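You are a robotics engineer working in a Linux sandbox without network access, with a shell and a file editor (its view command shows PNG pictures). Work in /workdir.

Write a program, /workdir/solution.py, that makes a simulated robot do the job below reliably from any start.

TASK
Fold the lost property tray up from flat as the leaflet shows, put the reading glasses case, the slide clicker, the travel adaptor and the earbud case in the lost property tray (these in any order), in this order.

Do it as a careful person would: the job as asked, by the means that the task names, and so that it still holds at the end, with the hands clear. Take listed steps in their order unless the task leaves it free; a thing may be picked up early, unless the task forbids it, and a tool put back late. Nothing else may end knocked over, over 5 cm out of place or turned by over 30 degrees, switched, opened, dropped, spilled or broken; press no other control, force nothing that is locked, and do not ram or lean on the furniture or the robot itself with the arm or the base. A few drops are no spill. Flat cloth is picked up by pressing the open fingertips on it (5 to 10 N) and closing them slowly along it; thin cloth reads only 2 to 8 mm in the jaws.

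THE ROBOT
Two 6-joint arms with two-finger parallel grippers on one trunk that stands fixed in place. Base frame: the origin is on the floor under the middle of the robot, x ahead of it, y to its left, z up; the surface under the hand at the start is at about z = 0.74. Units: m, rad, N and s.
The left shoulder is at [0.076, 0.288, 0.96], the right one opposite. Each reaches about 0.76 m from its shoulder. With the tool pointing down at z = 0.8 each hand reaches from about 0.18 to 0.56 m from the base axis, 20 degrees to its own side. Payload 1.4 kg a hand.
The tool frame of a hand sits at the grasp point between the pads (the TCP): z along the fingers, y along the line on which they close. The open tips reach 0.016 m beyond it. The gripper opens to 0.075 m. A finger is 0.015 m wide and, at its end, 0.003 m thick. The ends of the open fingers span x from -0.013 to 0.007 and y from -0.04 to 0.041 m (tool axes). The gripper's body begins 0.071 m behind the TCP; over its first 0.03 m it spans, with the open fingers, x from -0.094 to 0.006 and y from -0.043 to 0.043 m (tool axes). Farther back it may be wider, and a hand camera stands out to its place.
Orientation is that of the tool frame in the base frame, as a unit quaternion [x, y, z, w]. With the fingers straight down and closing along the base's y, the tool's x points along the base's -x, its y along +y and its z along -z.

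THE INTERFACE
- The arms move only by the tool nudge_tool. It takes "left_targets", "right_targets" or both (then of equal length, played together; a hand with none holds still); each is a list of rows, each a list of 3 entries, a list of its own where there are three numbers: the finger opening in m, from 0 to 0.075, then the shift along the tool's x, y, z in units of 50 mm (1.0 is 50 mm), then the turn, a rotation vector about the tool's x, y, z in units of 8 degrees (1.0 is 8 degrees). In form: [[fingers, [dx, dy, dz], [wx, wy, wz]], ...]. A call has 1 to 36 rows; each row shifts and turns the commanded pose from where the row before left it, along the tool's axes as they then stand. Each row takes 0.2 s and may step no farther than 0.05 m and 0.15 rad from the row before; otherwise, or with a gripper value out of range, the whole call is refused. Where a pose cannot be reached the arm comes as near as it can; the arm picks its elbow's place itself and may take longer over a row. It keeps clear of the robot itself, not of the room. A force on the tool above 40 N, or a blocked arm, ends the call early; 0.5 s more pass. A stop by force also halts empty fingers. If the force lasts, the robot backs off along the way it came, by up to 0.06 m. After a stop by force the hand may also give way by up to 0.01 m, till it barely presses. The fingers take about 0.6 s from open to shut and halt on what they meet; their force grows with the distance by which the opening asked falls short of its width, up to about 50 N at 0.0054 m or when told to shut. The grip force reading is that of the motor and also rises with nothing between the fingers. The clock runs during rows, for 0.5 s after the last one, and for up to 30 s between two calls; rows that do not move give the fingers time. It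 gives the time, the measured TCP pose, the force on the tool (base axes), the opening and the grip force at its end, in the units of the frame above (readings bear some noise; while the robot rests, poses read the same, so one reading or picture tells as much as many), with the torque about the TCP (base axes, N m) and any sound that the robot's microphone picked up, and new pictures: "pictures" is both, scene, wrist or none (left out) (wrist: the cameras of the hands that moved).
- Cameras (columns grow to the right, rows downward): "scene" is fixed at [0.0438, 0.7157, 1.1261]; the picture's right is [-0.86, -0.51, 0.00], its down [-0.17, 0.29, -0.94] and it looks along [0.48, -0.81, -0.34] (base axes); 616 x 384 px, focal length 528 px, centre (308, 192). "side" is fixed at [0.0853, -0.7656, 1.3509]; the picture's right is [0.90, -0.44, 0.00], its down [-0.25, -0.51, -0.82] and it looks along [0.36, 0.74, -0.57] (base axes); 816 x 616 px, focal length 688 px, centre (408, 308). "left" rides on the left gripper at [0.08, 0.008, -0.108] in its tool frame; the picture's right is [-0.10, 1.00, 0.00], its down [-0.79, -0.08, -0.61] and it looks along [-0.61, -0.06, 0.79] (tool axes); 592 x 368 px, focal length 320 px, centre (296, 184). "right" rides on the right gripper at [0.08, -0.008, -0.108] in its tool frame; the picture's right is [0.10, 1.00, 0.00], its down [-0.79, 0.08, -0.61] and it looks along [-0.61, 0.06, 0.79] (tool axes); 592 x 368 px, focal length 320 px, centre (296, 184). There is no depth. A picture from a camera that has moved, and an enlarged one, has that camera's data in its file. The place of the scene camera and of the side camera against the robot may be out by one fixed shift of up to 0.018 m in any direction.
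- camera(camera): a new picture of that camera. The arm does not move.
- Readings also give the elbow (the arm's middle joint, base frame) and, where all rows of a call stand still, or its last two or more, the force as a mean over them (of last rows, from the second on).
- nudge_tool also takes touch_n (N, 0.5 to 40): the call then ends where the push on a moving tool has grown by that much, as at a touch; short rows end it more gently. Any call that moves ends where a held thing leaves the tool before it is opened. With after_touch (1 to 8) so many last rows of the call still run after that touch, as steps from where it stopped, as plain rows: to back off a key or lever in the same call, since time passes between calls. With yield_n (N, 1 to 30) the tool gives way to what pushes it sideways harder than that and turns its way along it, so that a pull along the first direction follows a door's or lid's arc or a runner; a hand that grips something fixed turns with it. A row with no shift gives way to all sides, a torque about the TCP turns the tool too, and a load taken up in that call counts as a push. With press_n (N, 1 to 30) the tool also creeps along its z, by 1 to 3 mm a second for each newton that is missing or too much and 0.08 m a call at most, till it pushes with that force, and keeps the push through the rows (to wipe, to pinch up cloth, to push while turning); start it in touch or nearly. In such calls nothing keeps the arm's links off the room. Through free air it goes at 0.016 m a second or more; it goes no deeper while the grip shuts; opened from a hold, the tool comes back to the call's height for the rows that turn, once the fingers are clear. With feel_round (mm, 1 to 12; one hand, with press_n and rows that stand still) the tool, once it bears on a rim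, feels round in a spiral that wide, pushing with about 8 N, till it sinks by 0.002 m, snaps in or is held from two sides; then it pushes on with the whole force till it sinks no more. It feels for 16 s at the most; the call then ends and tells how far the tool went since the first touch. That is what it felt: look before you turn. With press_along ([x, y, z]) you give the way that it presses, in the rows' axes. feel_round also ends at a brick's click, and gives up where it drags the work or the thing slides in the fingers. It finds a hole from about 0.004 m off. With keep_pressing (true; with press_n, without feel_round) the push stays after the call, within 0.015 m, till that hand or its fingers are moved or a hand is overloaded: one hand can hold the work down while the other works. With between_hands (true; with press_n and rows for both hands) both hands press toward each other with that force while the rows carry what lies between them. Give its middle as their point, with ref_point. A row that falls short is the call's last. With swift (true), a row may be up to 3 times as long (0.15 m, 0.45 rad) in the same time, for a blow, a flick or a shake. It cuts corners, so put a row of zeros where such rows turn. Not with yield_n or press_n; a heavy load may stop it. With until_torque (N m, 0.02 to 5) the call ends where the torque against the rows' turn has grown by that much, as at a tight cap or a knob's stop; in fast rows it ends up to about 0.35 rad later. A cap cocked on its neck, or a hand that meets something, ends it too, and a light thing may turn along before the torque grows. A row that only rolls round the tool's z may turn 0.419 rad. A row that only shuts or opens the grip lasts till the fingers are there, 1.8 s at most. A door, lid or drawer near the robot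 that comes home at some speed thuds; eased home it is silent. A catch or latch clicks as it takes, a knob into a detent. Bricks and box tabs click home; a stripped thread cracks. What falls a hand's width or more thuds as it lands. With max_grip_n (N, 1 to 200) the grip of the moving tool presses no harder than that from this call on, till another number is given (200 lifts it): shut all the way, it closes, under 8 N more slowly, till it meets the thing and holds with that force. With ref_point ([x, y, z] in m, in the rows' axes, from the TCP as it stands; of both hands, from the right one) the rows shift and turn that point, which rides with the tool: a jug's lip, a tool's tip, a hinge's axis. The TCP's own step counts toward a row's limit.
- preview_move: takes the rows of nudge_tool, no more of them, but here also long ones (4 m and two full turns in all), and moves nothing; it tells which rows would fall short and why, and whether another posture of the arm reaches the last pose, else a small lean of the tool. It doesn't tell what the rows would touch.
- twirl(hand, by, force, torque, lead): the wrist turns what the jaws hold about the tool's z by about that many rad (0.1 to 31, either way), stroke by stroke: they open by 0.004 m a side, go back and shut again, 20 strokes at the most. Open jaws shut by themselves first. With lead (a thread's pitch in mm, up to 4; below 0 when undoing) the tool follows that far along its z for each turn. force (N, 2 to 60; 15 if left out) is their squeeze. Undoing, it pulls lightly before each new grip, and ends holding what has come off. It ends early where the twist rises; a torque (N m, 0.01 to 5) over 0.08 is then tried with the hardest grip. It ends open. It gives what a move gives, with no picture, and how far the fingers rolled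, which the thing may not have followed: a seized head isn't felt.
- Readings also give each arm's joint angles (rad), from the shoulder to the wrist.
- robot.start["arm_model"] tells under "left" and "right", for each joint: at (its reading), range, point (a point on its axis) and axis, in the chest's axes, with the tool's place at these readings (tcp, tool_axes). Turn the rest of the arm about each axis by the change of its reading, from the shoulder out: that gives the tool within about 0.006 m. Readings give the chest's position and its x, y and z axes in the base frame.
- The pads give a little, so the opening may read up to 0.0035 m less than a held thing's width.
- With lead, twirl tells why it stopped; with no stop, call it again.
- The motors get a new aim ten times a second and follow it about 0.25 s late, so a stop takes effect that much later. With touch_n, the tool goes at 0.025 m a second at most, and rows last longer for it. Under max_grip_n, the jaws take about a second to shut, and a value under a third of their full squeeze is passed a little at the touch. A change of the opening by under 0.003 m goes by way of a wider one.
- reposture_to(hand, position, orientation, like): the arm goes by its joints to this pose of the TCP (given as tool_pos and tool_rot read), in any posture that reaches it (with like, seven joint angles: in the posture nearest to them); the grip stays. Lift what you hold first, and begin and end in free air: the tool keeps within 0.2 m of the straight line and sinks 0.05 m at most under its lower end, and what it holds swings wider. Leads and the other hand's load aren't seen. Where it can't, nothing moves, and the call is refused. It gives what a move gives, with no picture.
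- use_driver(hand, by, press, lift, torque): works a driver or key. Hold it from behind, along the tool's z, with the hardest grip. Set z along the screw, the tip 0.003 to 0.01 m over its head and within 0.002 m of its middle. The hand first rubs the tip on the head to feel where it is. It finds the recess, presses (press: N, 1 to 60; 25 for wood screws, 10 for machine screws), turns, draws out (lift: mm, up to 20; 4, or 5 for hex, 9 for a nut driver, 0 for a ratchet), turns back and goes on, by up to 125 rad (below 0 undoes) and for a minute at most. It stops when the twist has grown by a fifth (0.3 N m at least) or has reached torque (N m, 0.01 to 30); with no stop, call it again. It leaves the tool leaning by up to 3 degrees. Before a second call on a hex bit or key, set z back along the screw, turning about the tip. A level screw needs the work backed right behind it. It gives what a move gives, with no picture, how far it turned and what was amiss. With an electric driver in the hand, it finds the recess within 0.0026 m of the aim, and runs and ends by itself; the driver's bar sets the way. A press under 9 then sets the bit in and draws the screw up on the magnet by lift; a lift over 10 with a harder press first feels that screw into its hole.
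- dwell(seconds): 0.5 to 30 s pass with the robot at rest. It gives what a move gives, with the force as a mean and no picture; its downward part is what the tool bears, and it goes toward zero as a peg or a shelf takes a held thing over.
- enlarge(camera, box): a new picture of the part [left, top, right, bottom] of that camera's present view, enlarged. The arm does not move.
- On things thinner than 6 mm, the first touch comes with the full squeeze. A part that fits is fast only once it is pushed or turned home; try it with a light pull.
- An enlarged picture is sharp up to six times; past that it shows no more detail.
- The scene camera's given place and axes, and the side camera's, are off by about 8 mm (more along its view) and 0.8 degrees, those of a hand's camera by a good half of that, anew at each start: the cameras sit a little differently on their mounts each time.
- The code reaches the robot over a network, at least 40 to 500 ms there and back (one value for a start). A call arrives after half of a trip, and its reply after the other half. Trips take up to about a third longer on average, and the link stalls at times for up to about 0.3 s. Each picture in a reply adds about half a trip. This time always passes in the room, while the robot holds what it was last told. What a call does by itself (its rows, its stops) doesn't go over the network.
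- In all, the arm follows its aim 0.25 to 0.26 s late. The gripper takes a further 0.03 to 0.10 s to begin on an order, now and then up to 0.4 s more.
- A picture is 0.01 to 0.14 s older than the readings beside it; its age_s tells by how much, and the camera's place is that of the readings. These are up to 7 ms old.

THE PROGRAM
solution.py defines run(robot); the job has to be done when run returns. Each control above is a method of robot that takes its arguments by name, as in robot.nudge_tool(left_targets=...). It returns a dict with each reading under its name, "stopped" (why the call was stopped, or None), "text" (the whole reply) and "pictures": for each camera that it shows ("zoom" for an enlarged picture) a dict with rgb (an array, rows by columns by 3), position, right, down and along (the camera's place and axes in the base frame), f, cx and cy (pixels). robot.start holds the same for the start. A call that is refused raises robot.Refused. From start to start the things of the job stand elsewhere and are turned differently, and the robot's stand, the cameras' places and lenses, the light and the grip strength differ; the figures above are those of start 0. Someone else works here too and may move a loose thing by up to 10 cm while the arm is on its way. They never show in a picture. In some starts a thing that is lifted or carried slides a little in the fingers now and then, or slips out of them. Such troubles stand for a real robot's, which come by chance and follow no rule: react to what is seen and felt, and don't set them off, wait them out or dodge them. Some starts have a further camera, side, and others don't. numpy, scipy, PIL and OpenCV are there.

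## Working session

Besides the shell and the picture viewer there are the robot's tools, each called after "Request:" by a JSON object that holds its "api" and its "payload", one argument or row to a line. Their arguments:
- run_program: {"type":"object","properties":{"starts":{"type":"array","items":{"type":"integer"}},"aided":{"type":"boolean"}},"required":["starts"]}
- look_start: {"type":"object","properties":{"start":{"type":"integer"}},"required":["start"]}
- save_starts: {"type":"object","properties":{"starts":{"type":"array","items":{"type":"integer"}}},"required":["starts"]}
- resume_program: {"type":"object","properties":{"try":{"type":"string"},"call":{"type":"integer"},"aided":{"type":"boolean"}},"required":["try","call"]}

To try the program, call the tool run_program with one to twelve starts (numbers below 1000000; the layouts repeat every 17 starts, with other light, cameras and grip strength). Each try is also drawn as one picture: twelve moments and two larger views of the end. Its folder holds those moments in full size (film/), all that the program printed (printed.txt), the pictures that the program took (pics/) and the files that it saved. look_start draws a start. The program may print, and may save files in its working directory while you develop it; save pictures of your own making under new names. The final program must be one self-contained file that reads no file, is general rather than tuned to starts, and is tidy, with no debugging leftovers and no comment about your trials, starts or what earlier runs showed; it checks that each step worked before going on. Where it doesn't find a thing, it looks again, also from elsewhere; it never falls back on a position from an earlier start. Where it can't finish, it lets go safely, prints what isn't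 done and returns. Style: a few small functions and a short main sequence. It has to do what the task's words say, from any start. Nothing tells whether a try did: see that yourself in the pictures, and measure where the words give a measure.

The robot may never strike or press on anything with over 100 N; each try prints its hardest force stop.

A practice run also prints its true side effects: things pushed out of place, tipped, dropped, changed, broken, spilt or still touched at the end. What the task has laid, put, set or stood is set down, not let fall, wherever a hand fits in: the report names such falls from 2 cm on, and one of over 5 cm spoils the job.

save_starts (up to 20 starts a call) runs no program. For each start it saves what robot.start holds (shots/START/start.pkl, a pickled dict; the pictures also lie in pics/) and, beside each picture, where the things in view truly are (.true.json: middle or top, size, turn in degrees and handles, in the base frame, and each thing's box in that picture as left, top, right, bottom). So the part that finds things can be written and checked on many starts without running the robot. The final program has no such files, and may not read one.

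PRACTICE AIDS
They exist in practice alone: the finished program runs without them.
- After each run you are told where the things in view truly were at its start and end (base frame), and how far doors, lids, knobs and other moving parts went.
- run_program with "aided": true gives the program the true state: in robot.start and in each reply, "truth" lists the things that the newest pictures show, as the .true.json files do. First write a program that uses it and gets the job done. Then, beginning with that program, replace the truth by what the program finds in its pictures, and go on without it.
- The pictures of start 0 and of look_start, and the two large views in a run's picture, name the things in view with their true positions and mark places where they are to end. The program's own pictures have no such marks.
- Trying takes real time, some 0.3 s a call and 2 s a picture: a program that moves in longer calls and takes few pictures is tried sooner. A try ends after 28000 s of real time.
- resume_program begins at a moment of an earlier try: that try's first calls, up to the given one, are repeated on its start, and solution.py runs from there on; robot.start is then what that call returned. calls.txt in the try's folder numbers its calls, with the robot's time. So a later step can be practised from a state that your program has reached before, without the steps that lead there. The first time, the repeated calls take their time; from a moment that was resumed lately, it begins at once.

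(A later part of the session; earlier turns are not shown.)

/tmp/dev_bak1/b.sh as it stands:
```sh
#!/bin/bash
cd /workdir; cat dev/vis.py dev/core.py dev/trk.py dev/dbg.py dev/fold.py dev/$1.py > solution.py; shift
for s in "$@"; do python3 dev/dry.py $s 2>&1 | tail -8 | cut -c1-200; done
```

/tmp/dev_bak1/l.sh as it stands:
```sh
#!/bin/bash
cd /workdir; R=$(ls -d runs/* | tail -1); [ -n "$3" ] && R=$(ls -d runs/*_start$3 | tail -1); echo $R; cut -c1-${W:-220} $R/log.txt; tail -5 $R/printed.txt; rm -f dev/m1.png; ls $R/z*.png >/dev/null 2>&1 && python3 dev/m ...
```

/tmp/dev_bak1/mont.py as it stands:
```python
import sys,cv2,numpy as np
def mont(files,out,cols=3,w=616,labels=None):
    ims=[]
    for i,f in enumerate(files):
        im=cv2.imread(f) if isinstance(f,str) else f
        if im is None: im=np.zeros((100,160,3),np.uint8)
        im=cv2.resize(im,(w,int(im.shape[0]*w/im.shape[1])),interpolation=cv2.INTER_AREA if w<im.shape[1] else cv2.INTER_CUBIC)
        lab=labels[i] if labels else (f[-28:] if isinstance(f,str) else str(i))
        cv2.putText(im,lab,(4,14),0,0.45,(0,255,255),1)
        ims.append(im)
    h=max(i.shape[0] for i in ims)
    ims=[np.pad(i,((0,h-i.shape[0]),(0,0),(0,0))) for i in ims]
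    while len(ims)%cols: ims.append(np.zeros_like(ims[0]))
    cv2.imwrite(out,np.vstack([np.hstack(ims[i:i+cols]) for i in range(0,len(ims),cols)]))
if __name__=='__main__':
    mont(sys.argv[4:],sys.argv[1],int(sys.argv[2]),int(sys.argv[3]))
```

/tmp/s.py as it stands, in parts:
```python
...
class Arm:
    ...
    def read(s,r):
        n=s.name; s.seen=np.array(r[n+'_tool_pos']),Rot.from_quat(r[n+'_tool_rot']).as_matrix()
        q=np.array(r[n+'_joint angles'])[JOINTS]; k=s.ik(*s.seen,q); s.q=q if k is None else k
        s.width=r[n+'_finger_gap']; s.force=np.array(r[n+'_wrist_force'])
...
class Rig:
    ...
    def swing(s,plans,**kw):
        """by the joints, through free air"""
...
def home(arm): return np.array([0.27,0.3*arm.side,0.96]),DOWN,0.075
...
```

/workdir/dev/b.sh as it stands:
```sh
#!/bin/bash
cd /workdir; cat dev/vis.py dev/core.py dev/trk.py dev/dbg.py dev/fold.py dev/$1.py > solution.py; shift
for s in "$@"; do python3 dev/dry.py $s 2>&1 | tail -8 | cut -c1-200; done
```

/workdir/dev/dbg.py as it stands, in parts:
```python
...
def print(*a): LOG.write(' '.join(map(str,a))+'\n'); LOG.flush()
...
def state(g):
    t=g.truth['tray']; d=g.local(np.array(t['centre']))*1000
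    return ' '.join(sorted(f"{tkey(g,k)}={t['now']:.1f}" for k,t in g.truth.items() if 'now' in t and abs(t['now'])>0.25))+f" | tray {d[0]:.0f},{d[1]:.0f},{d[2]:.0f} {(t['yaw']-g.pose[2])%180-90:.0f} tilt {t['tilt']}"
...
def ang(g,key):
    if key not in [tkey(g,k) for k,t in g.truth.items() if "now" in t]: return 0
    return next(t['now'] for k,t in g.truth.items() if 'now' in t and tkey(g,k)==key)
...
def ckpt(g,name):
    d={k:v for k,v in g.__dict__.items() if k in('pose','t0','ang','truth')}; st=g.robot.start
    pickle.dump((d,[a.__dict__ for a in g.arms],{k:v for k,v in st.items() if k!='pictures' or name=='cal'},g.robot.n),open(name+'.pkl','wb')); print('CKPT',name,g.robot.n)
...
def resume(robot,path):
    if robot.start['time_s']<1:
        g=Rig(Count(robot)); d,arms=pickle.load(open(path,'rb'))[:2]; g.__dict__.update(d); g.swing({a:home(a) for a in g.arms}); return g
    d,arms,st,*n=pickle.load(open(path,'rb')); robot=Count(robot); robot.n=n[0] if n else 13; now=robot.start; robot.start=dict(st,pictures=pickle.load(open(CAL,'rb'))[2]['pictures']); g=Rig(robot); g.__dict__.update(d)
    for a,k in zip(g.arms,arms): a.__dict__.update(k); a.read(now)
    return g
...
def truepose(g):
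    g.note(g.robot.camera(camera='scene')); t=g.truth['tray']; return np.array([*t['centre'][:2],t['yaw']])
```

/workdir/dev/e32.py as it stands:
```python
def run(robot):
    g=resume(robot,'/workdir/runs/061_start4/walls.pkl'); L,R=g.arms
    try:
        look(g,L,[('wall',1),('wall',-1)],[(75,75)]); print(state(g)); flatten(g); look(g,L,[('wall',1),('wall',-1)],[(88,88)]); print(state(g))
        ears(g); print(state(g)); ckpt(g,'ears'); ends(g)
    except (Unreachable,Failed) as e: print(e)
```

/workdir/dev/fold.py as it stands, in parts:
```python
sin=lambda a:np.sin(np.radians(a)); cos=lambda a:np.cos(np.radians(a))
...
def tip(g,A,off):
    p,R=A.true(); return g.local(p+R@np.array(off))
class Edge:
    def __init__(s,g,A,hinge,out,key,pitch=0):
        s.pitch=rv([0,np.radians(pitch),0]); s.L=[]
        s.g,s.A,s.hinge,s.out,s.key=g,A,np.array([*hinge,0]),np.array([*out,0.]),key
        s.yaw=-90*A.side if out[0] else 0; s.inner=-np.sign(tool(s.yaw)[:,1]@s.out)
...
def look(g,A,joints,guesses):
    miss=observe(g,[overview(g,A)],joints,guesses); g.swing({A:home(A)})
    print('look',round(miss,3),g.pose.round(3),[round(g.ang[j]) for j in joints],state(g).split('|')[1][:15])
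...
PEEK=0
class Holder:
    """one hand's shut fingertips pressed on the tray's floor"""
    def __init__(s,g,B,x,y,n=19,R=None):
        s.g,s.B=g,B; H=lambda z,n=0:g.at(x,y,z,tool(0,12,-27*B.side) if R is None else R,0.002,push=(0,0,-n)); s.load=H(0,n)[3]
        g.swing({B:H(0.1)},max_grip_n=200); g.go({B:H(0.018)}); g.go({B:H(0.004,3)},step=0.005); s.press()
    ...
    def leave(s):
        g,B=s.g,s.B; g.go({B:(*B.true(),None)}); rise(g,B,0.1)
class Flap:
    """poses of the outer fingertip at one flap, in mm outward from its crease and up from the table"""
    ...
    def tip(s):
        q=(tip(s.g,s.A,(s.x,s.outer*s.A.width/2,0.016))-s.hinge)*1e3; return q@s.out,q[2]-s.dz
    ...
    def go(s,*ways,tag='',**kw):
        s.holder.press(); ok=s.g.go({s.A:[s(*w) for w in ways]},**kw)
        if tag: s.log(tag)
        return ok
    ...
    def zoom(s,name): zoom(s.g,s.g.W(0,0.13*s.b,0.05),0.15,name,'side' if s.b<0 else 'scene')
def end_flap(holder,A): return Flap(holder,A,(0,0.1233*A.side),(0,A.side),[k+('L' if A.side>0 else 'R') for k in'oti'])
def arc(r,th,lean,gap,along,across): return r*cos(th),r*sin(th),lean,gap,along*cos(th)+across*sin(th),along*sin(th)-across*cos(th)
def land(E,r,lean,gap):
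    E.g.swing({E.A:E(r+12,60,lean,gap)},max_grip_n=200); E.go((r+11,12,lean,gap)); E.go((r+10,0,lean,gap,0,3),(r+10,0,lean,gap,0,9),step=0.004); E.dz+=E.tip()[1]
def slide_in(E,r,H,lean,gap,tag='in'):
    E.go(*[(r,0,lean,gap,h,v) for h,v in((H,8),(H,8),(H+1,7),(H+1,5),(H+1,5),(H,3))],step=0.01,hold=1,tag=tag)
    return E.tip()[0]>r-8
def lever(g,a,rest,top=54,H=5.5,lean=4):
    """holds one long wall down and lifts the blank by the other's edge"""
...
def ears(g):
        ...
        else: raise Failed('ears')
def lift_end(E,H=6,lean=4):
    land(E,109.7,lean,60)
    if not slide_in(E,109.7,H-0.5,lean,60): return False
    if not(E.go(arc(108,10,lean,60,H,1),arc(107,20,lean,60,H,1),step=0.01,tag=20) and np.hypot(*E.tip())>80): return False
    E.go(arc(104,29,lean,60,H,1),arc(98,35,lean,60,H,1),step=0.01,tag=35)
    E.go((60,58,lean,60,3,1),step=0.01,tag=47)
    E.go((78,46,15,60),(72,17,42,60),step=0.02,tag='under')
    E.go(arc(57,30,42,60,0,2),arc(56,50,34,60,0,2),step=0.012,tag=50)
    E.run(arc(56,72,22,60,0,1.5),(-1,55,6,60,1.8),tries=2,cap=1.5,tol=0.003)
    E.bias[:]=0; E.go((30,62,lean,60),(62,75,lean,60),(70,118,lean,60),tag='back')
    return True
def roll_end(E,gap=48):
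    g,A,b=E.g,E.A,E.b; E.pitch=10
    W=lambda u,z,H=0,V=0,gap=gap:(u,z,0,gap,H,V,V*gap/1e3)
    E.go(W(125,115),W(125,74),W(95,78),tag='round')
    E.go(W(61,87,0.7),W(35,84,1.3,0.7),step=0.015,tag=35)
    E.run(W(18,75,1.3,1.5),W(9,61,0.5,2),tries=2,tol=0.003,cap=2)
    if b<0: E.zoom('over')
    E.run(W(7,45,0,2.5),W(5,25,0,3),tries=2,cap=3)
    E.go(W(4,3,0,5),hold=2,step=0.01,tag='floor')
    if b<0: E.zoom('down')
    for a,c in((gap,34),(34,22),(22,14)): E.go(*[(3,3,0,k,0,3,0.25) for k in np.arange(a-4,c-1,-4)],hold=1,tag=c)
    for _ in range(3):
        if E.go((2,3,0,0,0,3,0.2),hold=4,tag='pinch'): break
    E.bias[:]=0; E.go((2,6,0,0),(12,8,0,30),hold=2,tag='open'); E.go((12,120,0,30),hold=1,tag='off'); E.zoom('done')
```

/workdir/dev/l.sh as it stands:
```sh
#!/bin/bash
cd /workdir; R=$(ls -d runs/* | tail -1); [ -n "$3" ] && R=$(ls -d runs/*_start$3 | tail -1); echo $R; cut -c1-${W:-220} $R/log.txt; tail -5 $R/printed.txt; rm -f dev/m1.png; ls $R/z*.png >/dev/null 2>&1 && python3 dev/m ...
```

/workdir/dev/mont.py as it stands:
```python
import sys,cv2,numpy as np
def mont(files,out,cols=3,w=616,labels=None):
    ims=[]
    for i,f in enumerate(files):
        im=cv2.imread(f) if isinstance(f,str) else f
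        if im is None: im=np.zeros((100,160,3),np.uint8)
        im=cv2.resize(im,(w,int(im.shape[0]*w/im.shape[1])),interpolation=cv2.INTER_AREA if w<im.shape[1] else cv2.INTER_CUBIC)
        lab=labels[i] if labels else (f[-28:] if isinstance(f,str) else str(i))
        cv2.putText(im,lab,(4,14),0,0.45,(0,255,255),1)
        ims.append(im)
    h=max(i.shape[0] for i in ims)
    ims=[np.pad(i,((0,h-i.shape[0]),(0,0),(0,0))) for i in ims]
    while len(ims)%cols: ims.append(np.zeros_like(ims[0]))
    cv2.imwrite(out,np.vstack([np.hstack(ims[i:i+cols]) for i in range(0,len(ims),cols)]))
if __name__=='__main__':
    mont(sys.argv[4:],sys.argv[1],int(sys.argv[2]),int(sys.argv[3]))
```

```bash
cd /workdir; python3 - <<'E'
s=open('dev/fold.py').read()
a=s.index("def lift_end("); b=s.index("    E.go(arc(104,29")
s=s[:a]+'''def push_wall(g,a,rest,top=158):
    A,B=g.arms[::a]; holder=Holder(g,B,-0.03*(a>0),0.05*B.side,17); r=52.8*cos(rest); h=53*sin(rest)
    E=Flap(holder,A,(0.0765*a,0.03*A.side),(a,0),['F' if a>0 else 'N'],28 if a>0 else 20)
    land(E,r+4,6,72); E.go((r,1,6,72,2,1),tag='in')
    E.go(*[(52*cos(th),53*sin(th)-h+2,6,72,3.5,-1) for th in(rest+10,40,55)],step=0.012,tag=55)
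    E.run((12,36,4,45,3.5),(-8,42,0,28,3.5,0.5),arc(43,120,0,28,0,4),arc(43,140,0,28,0,4),tries=2,cap=4)
    E.run(arc(43,top-4,0,28,0,5),tries=5,tol=0.002,cap=12); E.bias[:]=0
    E.go(arc(43,130,0,28,0,2),arc(43,100,0,28,0,0),(14,45,0,40),(14,90,0,40),step=0.02,tag='back'); holder.leave()
def lift_end(E,H=6.5,lean=4):
    land(E,116,lean,60)
    if not slide_in(E,109.7,H-0.5,lean,60): return False
    E.hinge=E.hinge+E.out*(E.tip()[0]-107)/1e3
    if not(E.go(arc(108,10,lean,60,H,1),arc(107,18,lean,60,H,1),step=0.01,tag=18) and np.hypot(*E.tip())>94): return False
'''+s[b:]
s=s.replace("E.go(*[(r,0,lean,gap,h,v) for h,v in((H,8),(H,8),(H+1,7),(H+1,5),(H+1,5),(H,3))],step=0.01,hold=1,tag=tag)\n    return E.tip()[0]>r-8","E.go(*[(r,0,lean,gap,h,v) for h,v in((H,8),(H,8),(H+1,7),(H+1,5),(H+1,5),(H,3))],step=0.01,hold=1,tag=tag)\n    return E.tip()[0]>r-15")
open('dev/fold.py','w').write(s)
E
cat > dev/e45.py <<'E'
def run(robot):
    g=resume(robot,'/workdir/runs/082_start11/lever.pkl'); L,R=g.arms
    global PEEK; PEEK=1; keys=[('wall',-1),('wall',1)]
    try:
        for a in(1,-1): push_wall(g,a,g.ang.get(('wall',a),15)); g.swing({a:home(a) for a in g.arms}); print(state(g))
        g.ang.update({k:85 for k in keys}); look(g,L,keys,[(85,85)]); ckpt(g,'walls')
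        if min(ang(g,'F'),ang(g,'N'))<70 and robot.start['time_s']>1: return
        ears(g); print(state(g)); ckpt(g,'ears')
    except (Unreachable,Failed) as e: print(e)
E
dev/b.sh e45 11
```

```text
dry done; closest (0.016, 26) calls 105
```

```bash
cd /workdir; cat >> dev/fold.py <<'E'
def end(g,A,B):
    Hd=Holder(g,B,0,0.045*B.side,16)
    for _ in range(3):
        E=end_flap(Hd,A)
        if lift_end(E): roll_end(E); break
        E.bias[:]=0; u,z=E.tip(); E.go((u,z+20,4,60),(u,z+50,4,60))
    Hd.leave(); g.swing({a:home(a) for a in g.arms}); print(state(g))
E
python3 - <<'E'
s=open('/workdir/dev/e45.py').read()
s=s.replace("ckpt(g,'ears')\n","ckpt(g,'ears'); off=g.pose-truepose(g)\n        for A,B in((R,L),(L,R)): g.pose=truepose(g)+off; end(g,A,B)\n")
open('/workdir/dev/e45.py','w').write(s)
E
dev/b.sh e45 11
```

```text
dry done; closest (0.016, 26) calls 220
```

Request:
{"api": "resume_program", "payload": {
  "try": "082_start11",
  "call": 102,
  "aided": true
}}

```text
start 11: the program ran to its end; ended at 297 s after 69 calls; force stops 0; side effects: none; picture: runs/085_start11/film.png
truly, at the start (base frame, m): lost property tray middle [0.368, 0.009, 0.741], turned -74.0 degrees; reading glasses case middle [0.391, 0.394, 0.756], turned -175.0 degrees; lost property tray inside top [0.372, 0.01, 0.743], turned -74.0 degrees; slide clicker middle [0.329, -0.398, 0.75], turned -16.0 degrees; travel adaptor middle [0.238, -0.315, 0.759], turned 21.0 degrees; earbud case middle [0.224, 0.302, 0.752], turned 58.0 degrees; lost property tray right front ear middle [0.314, -0.168, 0.741], turned to 0.0 degrees (shut 90.0, open 0.0); lost property tray front wall middle [0.269, -0.02, 0.741], turned to 0.0 degrees (shut 90.0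, open 0.0); lost property tray right outer wall middle [0.411, -0.135, 0.741], turned to 0.0 degrees (shut 90.0, open 0.0); lost property tray left outer wall middle [0.326, 0.153, 0.741], turned to 0.0 degrees (shut 90.0, open 0.0); lost property tray left wall top middle [0.317, 0.182, 0.741], turned to 0.0 degrees (shut 90.0, open 0.0); lost property tray right wall top middle [0.419, -0.163, 0.741], turned to 0.0 degrees (shut 90.0, open 0.0); lost property tray left inner wall middle [0.309, 0.21, 0.741], turned to 0.0 degrees (shut 90.0, open 0.0); lost property tray left front ear middle [0.227, 0.128, 0.741], turned to 0.0 degrees (shut 90.0, open 0.0); lost property tray right inner wall middle [0.427, -0.191, 0.741], turned to 0.0 degrees (shut 90.0, open 0.0); lost property tray left back ear middle [0.422, 0.186, 0.741], turned to 0.0 degrees (shut 90.0, open 0.0)
truly, at the end (base frame, m): lost property tray middle [0.331, 0.007, 0.741], turned -78.0 degrees; reading glasses case middle [0.391, 0.394, 0.756], turned -175.0 degrees; lost property tray inside top [0.335, 0.007, 0.743], turned -78.0 degrees; slide clicker middle [0.329, -0.398, 0.75], turned -16.0 degrees; travel adaptor middle [0.238, -0.315, 0.759], turned 21.0 degrees; earbud case middle [0.224, 0.302, 0.752], turned 58.0 degrees; lost property tray left inner wall middle [0.286, 0.211, 0.742], turned to 0.0 degrees (shut 90.0, open 0.0); lost property tray left wall top middle [0.292, 0.182, 0.742], turned to -0.1 degrees (shut 90.0, open 0.0); lost property tray right front ear middle [0.265, -0.166, 0.746], turned to 0.0 degrees (shut 90.0, open 0.0); lost property tray left back ear middle [0.384, 0.176, 0.764], turned to -1.1 degrees (shut 90.0, open 0.0); lost property tray left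 outer wall middle [0.298, 0.153, 0.742], turned to 0.2 degrees (shut 90.0, open 0.0); lost property tray right inner wall middle [0.376, -0.198, 0.742], turned to -0.0 degrees (shut 90.0, open 0.0); lost property tray right wall top middle [0.369, -0.169, 0.742], turned to -0.1 degrees (shut 90.0, open 0.0); lost property tray left front ear middle [0.198, 0.135, 0.746], turned to 0.0 degrees (shut 90.0, open 0.0); lost property tray right outer wall middle [0.363, -0.14, 0.742], turned to 0.4 degrees (shut 90.0, open 0.0); lost property tray right back ear middle [0.45, -0.125, 0.764], turned to -1.1 degrees (shut 90.0, open 0.0)
truly, parts that move: lost property tray right front ear turns from 90 (shut) to 0 (open) degrees: 0 at the start, 0 to 0.2 on the way, 0 at the end; lost property tray front wall turns from 90 (shut) to 0 (open) degrees: 0 at the start, 0 to 51.5 on the way, 10.1 at the end; lost property tray right outer wall turns from 90 (shut) to 0 (open) degrees: 0 at the start, 0 to 1.7 on the way, 0.4 at the end; lost property tray left outer wall turns from 90 (shut) to 0 (open) degrees: 0 at the start, 0 to 1.6 on the way, 0.2 at the end; lost property tray left wall top turns from 90 (shut) to 0 (open) degrees: 0 at the start, -0.1 to 0 on the way, -0.1 at the end; lost property tray right wall top turns from 90 (shut) to 0 (open) degrees: 0 at the start, -0.1 to 0 on the way, -0.1 at the end; lost property tray left inner wall turns from 90 (shut) to 0 (open) degrees: 0 at the start, 0 to 0 on the way, 0 at the end; lost property tray left front ear turns from 90 (shut) to 0 (open) degrees: 0 at the start, -0.1 to 0.1 on the way, 0 at the end
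```

```bash
cd /workdir; W=130 dev/l.sh 2 600
```

```text
runs/085_start11
 in (55,-1,6) g72 b(0,-0) 17 | y-6 -2
 55 (30,21,7) g72 b(0,-0) 45 | y-7 -1
 (12, 36) (15,30,4) g46 b(2,-4) 57 | y-13 2
 (-8, 42) (-12,42,1) g28 b(2,-3) 90 | y-13 2
 (-21, 37) (-19,42,-1) g28 b(2,-1) 100 | y-13 2
 (-32, 27) (-24,33,-2) g28 b(4,-2) 114 | y-13 2
STOP the arm was blocked (h push_wall:660 [[7, -2, 6], [-1, -1, 19]] row 1 (left 
  LAG 94 20.0 [ 0.  3.  3. 13. -0.  2.]
STOP the arm was blocked (h push_wall:660 [[0, 1, 0], [1, 1, 20]] row 6 (left 
  LAG 129 28.2 [ 0.  3.  4. 19. -0.  3.]
 (-38, 18) (-47,20,1) g28 b(5,2) 80 | y-58 9
 back (-2,74,5) g40 b(0,-0) 67 | y-59 9
F=67.0 N=22.8 eFL=-1.1 eFR=-1.2 oR=0.4 | tray -60,-3,1 9 tilt 0
 in (43,-3,7) g72 b(0,-0) 10 | y60 9
 55 (5,24,11) g72 b(0,-0) 10 | y60 9
 (12, 36) (8,34,5) g44 b(-4,-2) 10 | y60 9
 (-8, 42) (-7,41,1) g28 b(-4,-2) 10 | y60 9
 (-21, 37) (-20,34,0) g28 b(-4,-4) 10 | y60 9
 (-32, 27) (-29,24,-0) g28 b(-3,-4) 10 | y60 9
 (-38, 18) (-39,18,1) g28 b(-3,-9) 10 | y60 9
 back (18,80,-1) g40 b(0,-0) 10 | y60 9
F=63.2 N=10.1 eFL=-1.1 eFR=-1.1 oR=0.4 | tray -62,-2,1 9 tilt 0
SEARCH 0.204 0.052
look 0.052 [ 0.339  0.013 14.371] [85, 68]  tray -10,-4,1 
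CKPT walls 171
```

```bash
cd /workdir; python3 - <<'E'
s=open('dev/fold.py').read()
s=s.replace("(E.tip()[0]-107)/1e3","(E.tip()[0]-114.5)/1e3").replace("np.hypot(*E.tip())>94","np.hypot(*E.tip())>100")
s=s.replace("E.go(arc(108,10,lean,60,H,1),arc(107,18,lean,60,H,1)","E.go(arc(113,10,lean,60,H,1),arc(112,18,lean,60,H,1)")
s=s.replace("E.go(arc(104,29,lean,60,H,1),arc(98,35,lean,60,H,1)","E.go(arc(109,28,lean,60,H,1),arc(103,33,lean,60,H,1)")
s=s.replace("E.go((60,58,lean,60,3,1)","E.go((66,57,lean,60,3,1)").replace("E.go((78,46,15,60),(72,17,42,60)","E.go((84,46,15,60),(78,17,42,60)")
s=s.replace("E.go(arc(57,30,42,60,0,2),arc(56,50,34,60,0,2)","E.go(arc(62,27,42,60,0,2),arc(59,46,34,60,0,2)").replace("E.run(arc(56,72,22,60,0,1.5),(-1,55,6,60,1.8)","E.run(arc(57,68,22,60,0,1.5),(4,54,6,60,1.8)")
a=s.index("def roll_end("); b=s.index("def end(")
s=s[:a]+'''def roll_end(E,gap=56):
    g,A,b=E.g,E.A,E.b; E.pitch=10
    W=lambda u,z,H=0,V=0,gap=gap:(u,z,0,gap,H,V,V*gap/1e3)
    E.go(W(135,115),W(135,74),W(106,78),tag='round')
    E.go(W(70,88,0.7),W(41,87,1.3,0.7),step=0.015,tag=35)
    E.run(W(21,78,1.3,1.5),W(9,62,0.5,3),tries=2,tol=0.003,cap=2)
    if b<0: E.zoom('over')
    E.run(W(6,45,0,4,52),W(5,32,0,4,46),W(4,15,0,4,43),tries=2,cap=3)
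    E.go(W(4,3,0,5,42),hold=2,step=0.01,tag='floor')
    if b<0: E.zoom('down')
    if E.tip()[1]<14:
        for a,c in((42,30),(30,22),(22,14)): E.go(*[(3,3,0,k,0,3,0.25) for k in np.arange(a-4,c-1,-4)],hold=1,tag=c)
        for _ in range(3):
            if E.go((2,3,0,0,0,3,0.2),hold=4,tag='pinch'): break
        E.bias[:]=0; E.go((2,6,0,0),(12,8,0,30),hold=2,tag='open')
    E.bias[:]=0; E.go((12,120,0,A.gap*1e3),hold=1,tag='off'); E.zoom('done')
'''+s[b:]
open('dev/fold.py','w').write(s)
E
cat > dev/e44.py <<'E'
def run(robot):
    g=resume(robot,'/workdir/runs/082_start11/ears.pkl'); L,R=g.arms
    global PEEK; PEEK=1; off=g.pose-truepose(g)
    for A,B in((R,L),(L,R)): g.pose=truepose(g)+off; end(g,A,B)
E
dev/b.sh e44 11
```

```text
dry done; closest (0.109, 61) calls 120
```

Request:
{"api": "resume_program", "payload": {
  "try": "082_start11",
  "call": 245,
  "aided": true
}}

```text
start 11: the program ran to its end; ended at 610 s after 113 calls; force stops 0; side effects: none; picture: runs/086_start11/film.png
truly, at the start (base frame, m): lost property tray middle [0.368, 0.009, 0.741], turned -74.0 degrees; reading glasses case middle [0.391, 0.394, 0.756], turned -175.0 degrees; lost property tray inside top [0.372, 0.01, 0.743], turned -74.0 degrees; slide clicker middle [0.329, -0.398, 0.75], turned -16.0 degrees; travel adaptor middle [0.238, -0.315, 0.759], turned 21.0 degrees; earbud case middle [0.224, 0.302, 0.752], turned 58.0 degrees; lost property tray right front ear middle [0.314, -0.168, 0.741], turned to 0.0 degrees (shut 90.0, open 0.0); lost property tray front wall middle [0.269, -0.02, 0.741], turned to 0.0 degrees (shut 90.0, open 0.0); lost property tray right outer wall middle [0.411, -0.135, 0.741], turned to 0.0 degrees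 (shut 90.0, open 0.0); lost property tray left outer wall middle [0.326, 0.153, 0.741], turned to 0.0 degrees (shut 90.0, open 0.0); lost property tray left wall top middle [0.317, 0.182, 0.741], turned to 0.0 degrees (shut 90.0, open 0.0); lost property tray right wall top middle [0.419, -0.163, 0.741], turned to 0.0 degrees (shut 90.0, open 0.0); lost property tray left inner wall middle [0.309, 0.21, 0.741], turned to 0.0 degrees (shut 90.0, open 0.0); lost property tray left front ear middle [0.227, 0.128, 0.741], turned to 0.0 degrees (shut 90.0, open 0.0); lost property tray right inner wall middle [0.427, -0.191, 0.741], turned to 0.0 degrees (shut 90.0, open 0.0); lost property tray left back ear middle [0.422, 0.186, 0.741], turned to 0.0 degrees (shut 90.0, open 0.0)
truly, at the end (base frame, m): lost property tray middle [0.389, 0.004, 0.741], turned -90.0 degrees; reading glasses case middle [0.391, 0.394, 0.756], turned -175.0 degrees; lost property tray inside top [0.393, 0.004, 0.743], turned -90.0 degrees; slide clicker middle [0.329, -0.398, 0.75], turned -16.0 degrees; travel adaptor middle [0.238, -0.315, 0.759], turned 21.0 degrees; earbud case middle [0.224, 0.302, 0.752], turned 58.0 degrees; lost property tray left inner wall middle [0.389, 0.149, 0.814], turned to 27.1 degrees (shut 90.0, open 0.0); lost property tray left wall top middle [0.389, 0.16, 0.787], turned to 35.2 degrees (shut 90.0, open 0.0); lost property tray left front ear middle [0.337, 0.131, 0.775], turned to 77.6 degrees (shut 90.0, open 0.0); lost property tray right inner wall middle [0.39, -0.144, 0.812], turned to 33.4 degrees (shut 90.0, open 0.0); lost property tray right wall top middle [0.39, -0.154, 0.785], turned to 31.7 degrees (shut 90.0, open 0.0); lost property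 tray right front ear middle [0.339, -0.123, 0.775], turned to 78.8 degrees (shut 90.0, open 0.0); lost property tray left outer wall middle [0.389, 0.144, 0.763], turned to 52.8 degrees (shut 90.0, open 0.0); lost property tray right outer wall middle [0.39, -0.136, 0.762], turned to 49.4 degrees (shut 90.0, open 0.0); lost property tray left back ear middle [0.438, 0.131, 0.774], turned to 78.4 degrees (shut 90.0, open 0.0); lost property tray right back ear middle [0.439, -0.122, 0.774], turned to 78.1 degrees (shut 90.0, open 0.0)
truly, parts that move: lost property tray right front ear turns from 90 (shut) to 0 (open) degrees: 0 at the start, 0 to 110.7 on the way, 78.8 at the end; lost property tray front wall turns from 90 (shut) to 0 (open) degrees: 0 at the start, 0 to 84.6 on the way, 73.6 at the end; lost property tray right outer wall turns from 90 (shut) to 0 (open) degrees: 0 at the start, 0 to 93.8 on the way, 49.4 at the end; lost property tray left outer wall turns from 90 (shut) to 0 (open) degrees: 0 at the start, 0 to 93.7 on the way, 52.8 at the end; lost property tray left wall top turns from 90 (shut) to 0 (open) degrees: 0 at the start, 0 to 68.6 on the way, 35.2 at the end; lost property tray right wall top turns from 90 (shut) to 0 (open) degrees: 0 at the start, 0 to 59.9 on the way, 31.7 at the end; lost property tray left inner wall turns from 90 (shut) to 0 (open) degrees: 0 at the start, 0 to 56.5 on the way, 27.1 at the end; lost property tray left front ear turns from 90 (shut) to 0 (open) degrees: 0 at the start, 0 to 111.6 on the way, 77.6 at the end
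```

```bash
cd /workdir; W=130 dev/l.sh 2 600
```

```text
runs/086_start11
 in (116,-1,3) g60 b(0,-0) 0 0 0 | 77 73 78 79 y10 -1
 18 (108,31,3) g60 b(0,-0) 9 9 8 | 77 73 78 79 y10 -1
 35 (79,52,5) g60 b(0,-0) 7 50 14 | 77 73 78 79 y10 -1
 47 (61,57,5) g60 b(0,-0) 12 60 13 | 77 73 78 79 y10 -1
 under (78,18,41) g60 b(0,-0) 2 36 4 | 77 73 78 79 y10 -1
 50 (54,41,31) g60 b(0,-0) 25 54 7 | 77 73 78 79 y10 -1
 (21, 52) (30,57,20) g60 b(1,2) 50 60 8 | 77 73 78 79 y10 -1
 (4, 54) (-7,65,8) g60 b(-1,2) 85 55 8 | 75 71 94 97 y10 -1
 back (67,115,4) g60 b(0,-0) 43 32 3 | 75 71 78 79 y10 -1
 round (106,81,0) g56 b(0,-0) 45 37 4 | 75 71 78 79 y10 -1
 35 (38,89,1) g56 b(0,-0) 83 42 5 | 74 71 88 90 y10 -1
 (21, 78) (18,79,0) g56 b(-0,1) 93 48 8 | 75 73 103 106 y10 -1
 (9, 62) (12,68,-0) g55 b(1,2) 94 56 18 | 78 77 107 111 y10 -1
 (6, 45) (9,60,-0) g52 b(3,3) 93 46 42 | 79 79 107 111 y10 -1
 (5, 32) (3,57,0) g46 b(3,3) 93 47 47 | 80 80 107 110 y10 -1
 (4, 15) (2,55,1) g43 b(3,3) 93 44 55 | 81 82 106 110 y10 -1
 floor (2,53,1) g43 b(3,3) 92 42 62 | 82 83 104 108 y10 -1
 off (9,118,0) g43 b(0,-0) 53 32 33 | 77 74 79 79 y10 -1
F=77.3 N=73.6 eFL=77.4 eFR=78.5 eNL=77.4 eNR=78.8 iR=33.4 oR=53.1 tR=31.7 | tray -4,-11,1 -1 tilt 0
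 in (107,-0,4) g61 b(0,-0) 0 0 0 | 77 74 77 77 y-10 -1
 18 (110,31,3) g61 b(0,-0) 7 10 9 | 77 74 77 77 y-10 -1
 35 (83,51,4) g60 b(0,-0) 2 51 14 | 77 74 77 77 y-10 -1
 47 (61,58,5) g60 b(0,-0) 6 69 11 | 77 74 77 77 y-10 -1
 under (78,16,41) g60 b(0,-0) 2 39 2 | 77 74 77 77 y-10 -1
 50 (55,37,31) g61 b(0,-0) 24 59 4 | 77 74 77 77 y-10 -1
 (21, 52) (33,54,19) g60 b(2,2) 47 66 5 | 77 74 77 77 y-10 -1
 (4, 54) (-6,64,7) g60 b(-0,2) 83 61 5 | 74 72 94 97 y-10 -1
 back (68,114,4) g60 b(0,-0) 42 35 2 | 74 72 94 97 y-10 -1
 round (106,80,0) g56 b(0,-0) 44 41 2 | 74 72 94 78 y-10 -1
 35 (38,88,0) g56 b(0,-0) 82 48 4 | 74 70 88 90 y-10 -1
 (21, 78) (18,79,0) g56 b(-2,1) 94 51 6 | 76 73 104 107 y-10 -1
 (9, 62) (13,67,-1) g56 b(0,2) 93 63 14 | 79 78 108 112 y-10 -1
 (6, 45) (10,60,-1) g52 b(3,3) 93 55 36 | 80 80 107 111 y-10 -1
 (5, 32) (3,58,0) g45 b(3,3) 93 56 37 | 81 82 107 112 y-10 -1
 (4, 15) (1,55,1) g42 b(3,3) 92 53 46 | 82 83 107 111 y-10 -1
 floor (0,51,1) g42 b(3,3) 92 49 56 | 83 85 105 109 y-10 -1
 off (8,118,0) g42 b(0,-0) 92 35 27 | 77 74 105 78 y-10 -1
F=77.3 N=73.6 eFL=78.4 eFR=78.1 eNL=77.6 eNR=78.8 iL=27.1 iR=33.4 oL=52.8 oR=49.4 tL=35.2 tR=31.7 | tray -4,-10,1 -1 tilt 0
```

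```bash
cd /workdir; python3 - <<'E'
s=open('dev/fold.py').read()
a=s.index("def push_wall("); b=s.index("def lift_end(")
s=s[:a]+'''def push_wall(g,a,rest,top=158):
    A,B=g.arms[::a]; holder=Holder(g,B,-0.03*(a>0),0.05*B.side,17,side=2.5*a); r=52.8*cos(rest)
    E=Flap(holder,A,(0.0765*a,0.03*A.side),(a,0),['F' if a>0 else 'N'],25 if a>0 else 18)
    edge=lambda th,lean,gap,H,V:(53*cos(th)+1-9*sin(lean)+0.7*H,max(53*sin(th)-9*cos(lean),1),lean,gap,H,V)
    face=lambda th,lean,F,gap=16:(45*cos(th)+(1.5+0.7*F)*sin(th),1.5+45*sin(th)-1.5*cos(th),lean,gap,F*sin(th),-F*cos(th))
    land(E,r+4,6,72); E.go((r+12,edge(rest,6,0,0,0)[1],6,72),edge(rest,6,72,1.5,0),tag='in')
    E.go(edge(rest+10,10,65,4,-0.5),edge(42,16,55,5.5,-1.5),edge(60,25,45,5.5,-1.5),step=0.012,tag=60)
    E.go(face(80,25,5.5,30),face(100,25,5.5),step=0.012,tag=100)
    E.go(face(115,22,6),face(130,18,6.5),step=0.012,tag=130)
    E.go(face(142,14,7),face(top-6,10,7),step=0.012,tag=150); F=7
    for _ in range(6):
        u,z=E.tip(); th=np.degrees(np.arctan2(z-3,u-0.7*F*sin(top)))
        if th>top-2: break
        F=min(F+np.clip((top-th)/5,1,2.5),17); E.go(face(min(top,th+12),10,F),tag=f'{th:.0f}/{F:.0f}')
    E.go(face(130,14,3),face(100,14,0),(18,45,10,16),(18,90,10,16),step=0.02,tag='back'); holder.leave()
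'''+s[b:]
s=s.replace("def __init__(s,g,B,x,y,n=19,R=None):","def __init__(s,g,B,x,y,n=19,R=None,side=0):").replace("0.002,push=(0,0,-n)); s.load=H(0,n)[3]","0.002,push=(side*(n>5),0,-n)); s.load=H(0,n)[3]")
s=s.replace("def roll_end(E,gap=56):","def roll_end(E,gap=54):")
open('dev/fold.py','w').write(s)
E
dev/b.sh e45 11
```

```text
call 11 REACH ('left', 4, np.float64(0.0), np.float64(0.01), [0.45, 1.35, 0.37, 1.52, 0.96, -1.0]) 2
call 13 REACH ('left', 0, np.float64(0.0), np.float64(0.02), [0.44, 1.3, 0.46, 1.52, 0.93, -0.99]) 2
call 15 REACH ('left', 0, np.float64(0.0), np.float64(0.02), [0.46, 1.26, 0.59, 1.52, 0.96, -1.01]) 1
dry done; closest (0.018, 48) calls 220 NEAR  [ 1. -0.  0.  2.  4. -2.]
```

Request:
{"api": "resume_program", "payload": {
  "try": "082_start11",
  "call": 102,
  "aided": true
}}

```text
start 11: the program ran to its end; ended at 285 s after 56 calls; force stops 1, the hardest at 40 N; side effects: none; picture: runs/087_start11/film.png
truly, at the start (base frame, m): lost property tray middle [0.368, 0.009, 0.741], turned -74.0 degrees; reading glasses case middle [0.391, 0.394, 0.756], turned -175.0 degrees; lost property tray inside top [0.372, 0.01, 0.743], turned -74.0 degrees; slide clicker middle [0.329, -0.398, 0.75], turned -16.0 degrees; travel adaptor middle [0.238, -0.315, 0.759], turned 21.0 degrees; earbud case middle [0.224, 0.302, 0.752], turned 58.0 degrees; lost property tray right front ear middle [0.314, -0.168, 0.741], turned to 0.0 degrees (shut 90.0, open 0.0); lost property tray front wall middle [0.269, -0.02, 0.741], turned to 0.0 degrees (shut 90.0, open 0.0); lost property tray right outer wall middle [0.411, -0.135, 0.741], turned to 0.0 degrees (shut 90.0, open 0.0); lost property tray left outer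 wall middle [0.326, 0.153, 0.741], turned to 0.0 degrees (shut 90.0, open 0.0); lost property tray left wall top middle [0.317, 0.182, 0.741], turned to 0.0 degrees (shut 90.0, open 0.0); lost property tray right wall top middle [0.419, -0.163, 0.741], turned to 0.0 degrees (shut 90.0, open 0.0); lost property tray left inner wall middle [0.309, 0.21, 0.741], turned to 0.0 degrees (shut 90.0, open 0.0); lost property tray left front ear middle [0.227, 0.128, 0.741], turned to 0.0 degrees (shut 90.0, open 0.0); lost property tray right inner wall middle [0.427, -0.191, 0.741], turned to 0.0 degrees (shut 90.0, open 0.0); lost property tray left back ear middle [0.422, 0.186, 0.741], turned to 0.0 degrees (shut 90.0, open 0.0)
truly, at the end (base frame, m): lost property tray middle [0.292, 0.024, 0.741], turned -92.0 degrees; reading glasses case middle [0.391, 0.394, 0.756], turned -175.0 degrees; lost property tray inside top [0.296, 0.024, 0.743], turned -92.0 degrees; slide clicker middle [0.329, -0.398, 0.75], turned -16.0 degrees; travel adaptor middle [0.238, -0.315, 0.759], turned 21.0 degrees; earbud case middle [0.224, 0.302, 0.752], turned 58.0 degrees; lost property tray left inner wall middle [0.3, 0.233, 0.743], turned to -0.0 degrees (shut 90.0, open 0.0); lost property tray left wall top middle [0.299, 0.203, 0.742], turned to -0.0 degrees (shut 90.0, open 0.0); lost property tray left front ear middle [0.198, 0.182, 0.751], turned to -0.1 degrees (shut 90.0, open 0.0); lost property tray left outer wall middle [0.298, 0.174, 0.742], turned to 0.9 degrees (shut 90.0, open 0.0); lost property tray right inner wall middle [0.283, -0.185, 0.743], turned to -0.0 degrees (shut 90.0, open 0.0); lost property tray right wall top middle [0.285, -0.156, 0.742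], turned to -0.0 degrees (shut 90.0, open 0.0); lost property tray left back ear middle [0.399, 0.174, 0.748], turned to 0.1 degrees (shut 90.0, open 0.0); lost property tray right outer wall middle [0.286, -0.126, 0.742], turned to 0.8 degrees (shut 90.0, open 0.0); lost property tray right front ear middle [0.186, -0.127, 0.751], turned to -0.0 degrees (shut 90.0, open 0.0); lost property tray right back ear middle [0.386, -0.135, 0.748], turned to 0.1 degrees (shut 90.0, open 0.0)
truly, parts that move: lost property tray right front ear turns from 90 (shut) to 0 (open) degrees: 0 at the start, 0 to 0 on the way, -0 at the end; lost property tray front wall turns from 90 (shut) to 0 (open) degrees: 0 at the start, 0 to 23.1 on the way, 22.5 at the end; lost property tray right outer wall turns from 90 (shut) to 0 (open) degrees: 0 at the start, 0 to 1.7 on the way, 0.8 at the end; lost property tray left outer wall turns from 90 (shut) to 0 (open) degrees: 0 at the start, 0 to 2.1 on the way, 0.9 at the end; lost property tray left wall top turns from 90 (shut) to 0 (open) degrees: 0 at the start, 0 to 0 on the way, -0 at the end; lost property tray right wall top turns from 90 (shut) to 0 (open) degrees: 0 at the start, 0 to 0 on the way, -0 at the end; lost property tray left inner wall turns from 90 (shut) to 0 (open) degrees: 0 at the start, 0 to 0 on the way, -0 at the end; lost property tray left front ear turns from 90 (shut) to 0 (open) degrees: 0 at the start, -0.1 to 0 on the way, -0.1 at the end
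```

```bash
cd /workdir; W=130 dev/l.sh 2 600
```

```text
runs/087_start11
 in (45,-2,8) g72 b(0,-0) 17 | y-6 -2
NEAR path:212<push_wall:660 [ 1. -0.  0.  1.  4. -2.]
 60 (36,28,19) g46 b(0,-0) 45 | y-6 -1
 100 (15,32,20) g17 b(0,-0) 64 | y-7 -1
 130 (3,29,13) g17 b(0,-0) 77 | y-8 -1
 150 (-7,15,5) g17 b(0,-0) 84 | y-12 1
STOP the force on the tool  push_wall:667 [[12, -2, 1], [-1, 0, 19]] row 1 (right
 128/10 (-7,13,5) g17 b(0,-0) 63 | y-31 -0
STOP the held thing left th press:573<push_wall:667 [[2, -1, 0], [1, 0, -1]] row 2 (left 
 135/12 (-97,1,23) g16 b(0,-0) 49 | y-112 -0
 -179/14 (-100,3,22) g16 b(0,-0) 51 | y-112 -0
 -180/17 (-100,3,22) g15 b(0,-0) 51 | y-112 -0
 back (15,84,10) g15 b(0,-0) 43 | y-99 -6
F=42.6 N=22.6 oR=0.3 | tray -99,20,1 -6 tilt 0
 in (40,9,8) g72 b(0,-0) 22 | y101 -5
 60 (-11,59,33) g45 b(0,-0) 22 | y101 -5
 100 (-32,62,32) g16 b(0,-0) 22 | y101 -5
 130 (-45,38,23) g16 b(0,-0) 22 | y101 -5
 150 (-45,13,12) g16 b(0,-0) 22 | y101 -5
 back (17,85,10) g16 b(0,-0) 22 | y101 -5
F=14.9 N=22.5 oL=0.9 oR=0.8 | tray -100,17,1 -5 tilt 0
SEARCH 0.625 0.036
look 0.036 [ 0.302  0.032 -0.816] [67, 32]  tray -10,-9,1 
CKPT walls 158
```

```bash
cd /workdir; python3 - <<'E'
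s=open('dev/fold.py').read()
a=s.index("def push_wall("); b=s.index("def lift_end(")
s=s[:a]+'''def push_wall(g,a,top=158):
    A,B=g.arms[::a]; holder=Holder(g,B,-0.03*(a>0),0.05*B.side,17,side=1.5*a)
    E=Flap(holder,A,(0.0765*a,0.03*A.side),(a,0),['F' if a>0 else 'N'],22 if a>0 else 18)
    face=lambda th,F,r=45:(r*cos(th)+5+(1.5+0.5*F)*sin(th),1.5+r*sin(th)-1.5*cos(th),8,3,F*sin(th),-F*cos(th))
    land(E,36,8,3); E.run((32,46,8,3),tol=0.002,tries=2); E.go(face(95,2),step=0.015,tag=95)
    E.run(face(112,4),face(128,5.5),face(142,6.5),tries=2,cap=2.5,tol=0.003); F=7; E.bias[:2]*=0.5
    for _ in range(7):
        u,z=E.tip(); th=np.degrees(np.arctan2(z-3,u-5-0.5*F*sin(top)))
        if th>top-2: break
        E.go(face(min(top,th+10),F),tag=f'{th:.0f}/{F:.0f}'); F=min(F+np.clip((top-th)/8,0.7,2),15)
    E.bias[:]=0; E.go(face(130,3),face(100,0),(24,45,8,3),(24,90,8,3),step=0.02,tag='back'); holder.leave()
'''+s[b:]
open('dev/fold.py','w').write(s)
s=open('dev/e45.py').read().replace('lever.pkl','walls.pkl').replace("push_wall(g,a,g.ang.get(('wall',a),15))","push_wall(g,a)").replace("<70 and","<80 and")
open('dev/e45.py','w').write(s)
E
dev/b.sh e45 11
```

```text
dry done; closest (0.019, 52) calls 224
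```

Request:
{"api": "resume_program", "payload": {
  "try": "082_start11",
  "call": 181,
  "aided": true
}}

```text
start 11: the program ran to its end; ended at 424 s after 69 calls; force stops 0; side effects: none; picture: runs/088_start11/film.png
truly, at the start (base frame, m): lost property tray middle [0.368, 0.009, 0.741], turned -74.0 degrees; reading glasses case middle [0.391, 0.394, 0.756], turned -175.0 degrees; lost property tray inside top [0.372, 0.01, 0.743], turned -74.0 degrees; slide clicker middle [0.329, -0.398, 0.75], turned -16.0 degrees; travel adaptor middle [0.238, -0.315, 0.759], turned 21.0 degrees; earbud case middle [0.224, 0.302, 0.752], turned 58.0 degrees; lost property tray right front ear middle [0.314, -0.168, 0.741], turned to 0.0 degrees (shut 90.0, open 0.0); lost property tray front wall middle [0.269, -0.02, 0.741], turned to 0.0 degrees (shut 90.0, open 0.0); lost property tray right outer wall middle [0.411, -0.135, 0.741], turned to 0.0 degrees (shut 90.0, open 0.0); lost property tray left outer wall middle [0.326, 0.153, 0.741], turned to 0.0 degrees (shut 90.0, open 0.0); lost property tray left wall top middle [0.317, 0.182, 0.741], turned to 0.0 degrees (shut 90.0, open 0.0); lost property tray right wall top middle [0.419, -0.163, 0.741], turned to 0.0 degrees (shut 90.0, open 0.0); lost property tray left inner wall middle [0.309, 0.21, 0.741], turned to 0.0 degrees (shut 90.0, open 0.0); lost property tray left front ear middle [0.227, 0.128, 0.741], turned to 0.0 degrees (shut 90.0, open 0.0); lost property tray right inner wall middle [0.427, -0.191, 0.741], turned to 0.0 degrees (shut 90.0, open 0.0); lost property tray left back ear middle [0.422, 0.186, 0.741], turned to 0.0 degrees (shut 90.0, open 0.0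)
truly, at the end (base frame, m): lost property tray middle [0.392, 0.005, 0.741], turned -89.0 degrees; reading glasses case middle [0.391, 0.394, 0.756], turned -175.0 degrees; lost property tray inside top [0.396, 0.005, 0.743], turned -89.0 degrees; slide clicker middle [0.329, -0.398, 0.75], turned -16.0 degrees; travel adaptor middle [0.238, -0.315, 0.759], turned 21.0 degrees; earbud case middle [0.224, 0.302, 0.752], turned 58.0 degrees; lost property tray left front ear middle [0.302, 0.158, 0.764], turned to -1.1 degrees (shut 90.0, open 0.0); lost property tray right front ear middle [0.306, -0.151, 0.764], turned to -1.2 degrees (shut 90.0, open 0.0); lost property tray left inner wall middle [0.389, 0.214, 0.742], turned to -0.0 degrees (shut 90.0, open 0.0); lost property tray left wall top middle [0.39, 0.184, 0.742], turned to -0.0 degrees (shut 90.0, open 0.0); lost property tray right inner wall middle [0.395, -0.205, 0.742], turned to -0.0 degrees (shut 90.0, open 0.0); lost property tray left outer wall middle [0.39, 0.155, 0.742], turned to 0.0 degrees (shut 90.0, open 0.0); lost property tray right wall top middle [0.395, -0.175, 0.742], turned to 0.0 degrees (shut 90.0, open 0.0); lost property tray right outer wall middle [0.394, -0.145, 0.742], turned to 0.1 degrees (shut 90.0, open 0.0); lost property tray left back ear middle [0.472, 0.16, 0.766], turned to -3.3 degrees (shut 90.0, open 0.0); lost property tray right back ear middle [0.476, -0.149, 0.766], turned to -3.3 degrees (shut 90.0, open 0.0)
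truly, parts that move: lost property tray right front ear turns from 90 (shut) to 0 (open) degrees: 0 at the start, -1.4 to 0 on the way, -1.2 at the end; lost property tray front wall turns from 90 (shut) to 0 (open) degrees: 0 at the start, 0 to 136.4 on the way, 64.2 at the end; lost property tray right outer wall turns from 90 (shut) to 0 (open) degrees: 0 at the start, 0 to 0.5 on the way, 0.1 at the end; lost property tray left outer wall turns from 90 (shut) to 0 (open) degrees: 0 at the start, 0 to 0.7 on the way, 0 at the end; lost property tray left wall top turns from 90 (shut) to 0 (open) degrees: 0 at the start, 0 to 0 on the way, -0 at the end; lost property tray right wall top turns from 90 (shut) to 0 (open) degrees: 0 at the start, 0 to 0 on the way, 0 at the end; lost property tray left inner wall turns from 90 (shut) to 0 (open) degrees: 0 at the start, 0 to 0 on the way, -0 at the end; lost property tray left front ear turns from 90 (shut) to 0 (open) degrees: 0 at the start, -1.7 to 0 on the way, -1.1 at the end
```

```bash
cd /workdir; W=130 dev/l.sh 2 600
```

```text
runs/088_start11
 (32, 46) (33,47,8) g2 b(0,-0) 76 | y-7 -1
 95 (-3,45,9) g2 b(0,-0) 94 | y-7 -1
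 (-8, 43) (-21,41,10) g2 b(-2,-1) 116 | y-7 -1
 (-19, 37) (-20,38,8) g2 b(-2,-1) 119 | y-7 -1
 (-27, 30) (-19,27,6) g2 b(0,-2) 128 | y-7 -1
 137/7 (-22,25,6) g2 b(0,-2) 135 | y-7 -1
 143/9 (-22,25,6) g2 b(0,-2) 137 | y-7 -1
 143/11 (-22,25,6) g2 b(0,-2) 137 | y-7 -1
 143/13 (-21,25,5) g2 b(0,-2) 139 | y-7 -1
 143/15 (-21,24,6) g2 b(0,-2) 140 | y-7 -1
 144/15 (-23,23,6) g2 b(0,-2) 142 | y-7 -1
 146/15 (-24,23,6) g2 b(0,-2) 142 | y-7 -1
 back (24,94,7) g2 b(0,-0) 83 | y-7 -1
F=83.2 N=73.0 eFL=-3.3 eFR=-3.3 eNL=-1.2 eNR=-1.2 | tray -7,-8,1 -1 tilt 0
 (32, 46) (32,47,8) g3 b(0,-1) 73 | y7 -1
 95 (-12,57,12) g3 b(0,-1) 73 | y7 -1
 (-8, 43) (-20,49,10) g3 b(-2,0) 73 | y7 -1
 (-19, 37) (-29,37,10) g3 b(-3,-2) 73 | y7 -1
 (-27, 30) (-32,28,9) g3 b(-2,-2) 73 | y7 -1
 147/7 (-35,15,9) g3 b(-1,-2) 73 | y7 -1
 back (23,88,8) g3 b(0,-0) 64 | y7 -1
F=83.1 N=64.2 eFL=-3.3 eFR=-3.3 eNL=-1.1 eNR=-1.2 | tray -7,-8,1 -1 tilt 0
look 0.027 [0.399 0.014 2.425] [65, 84]  tray -7,-8,1 -
CKPT walls 250
```

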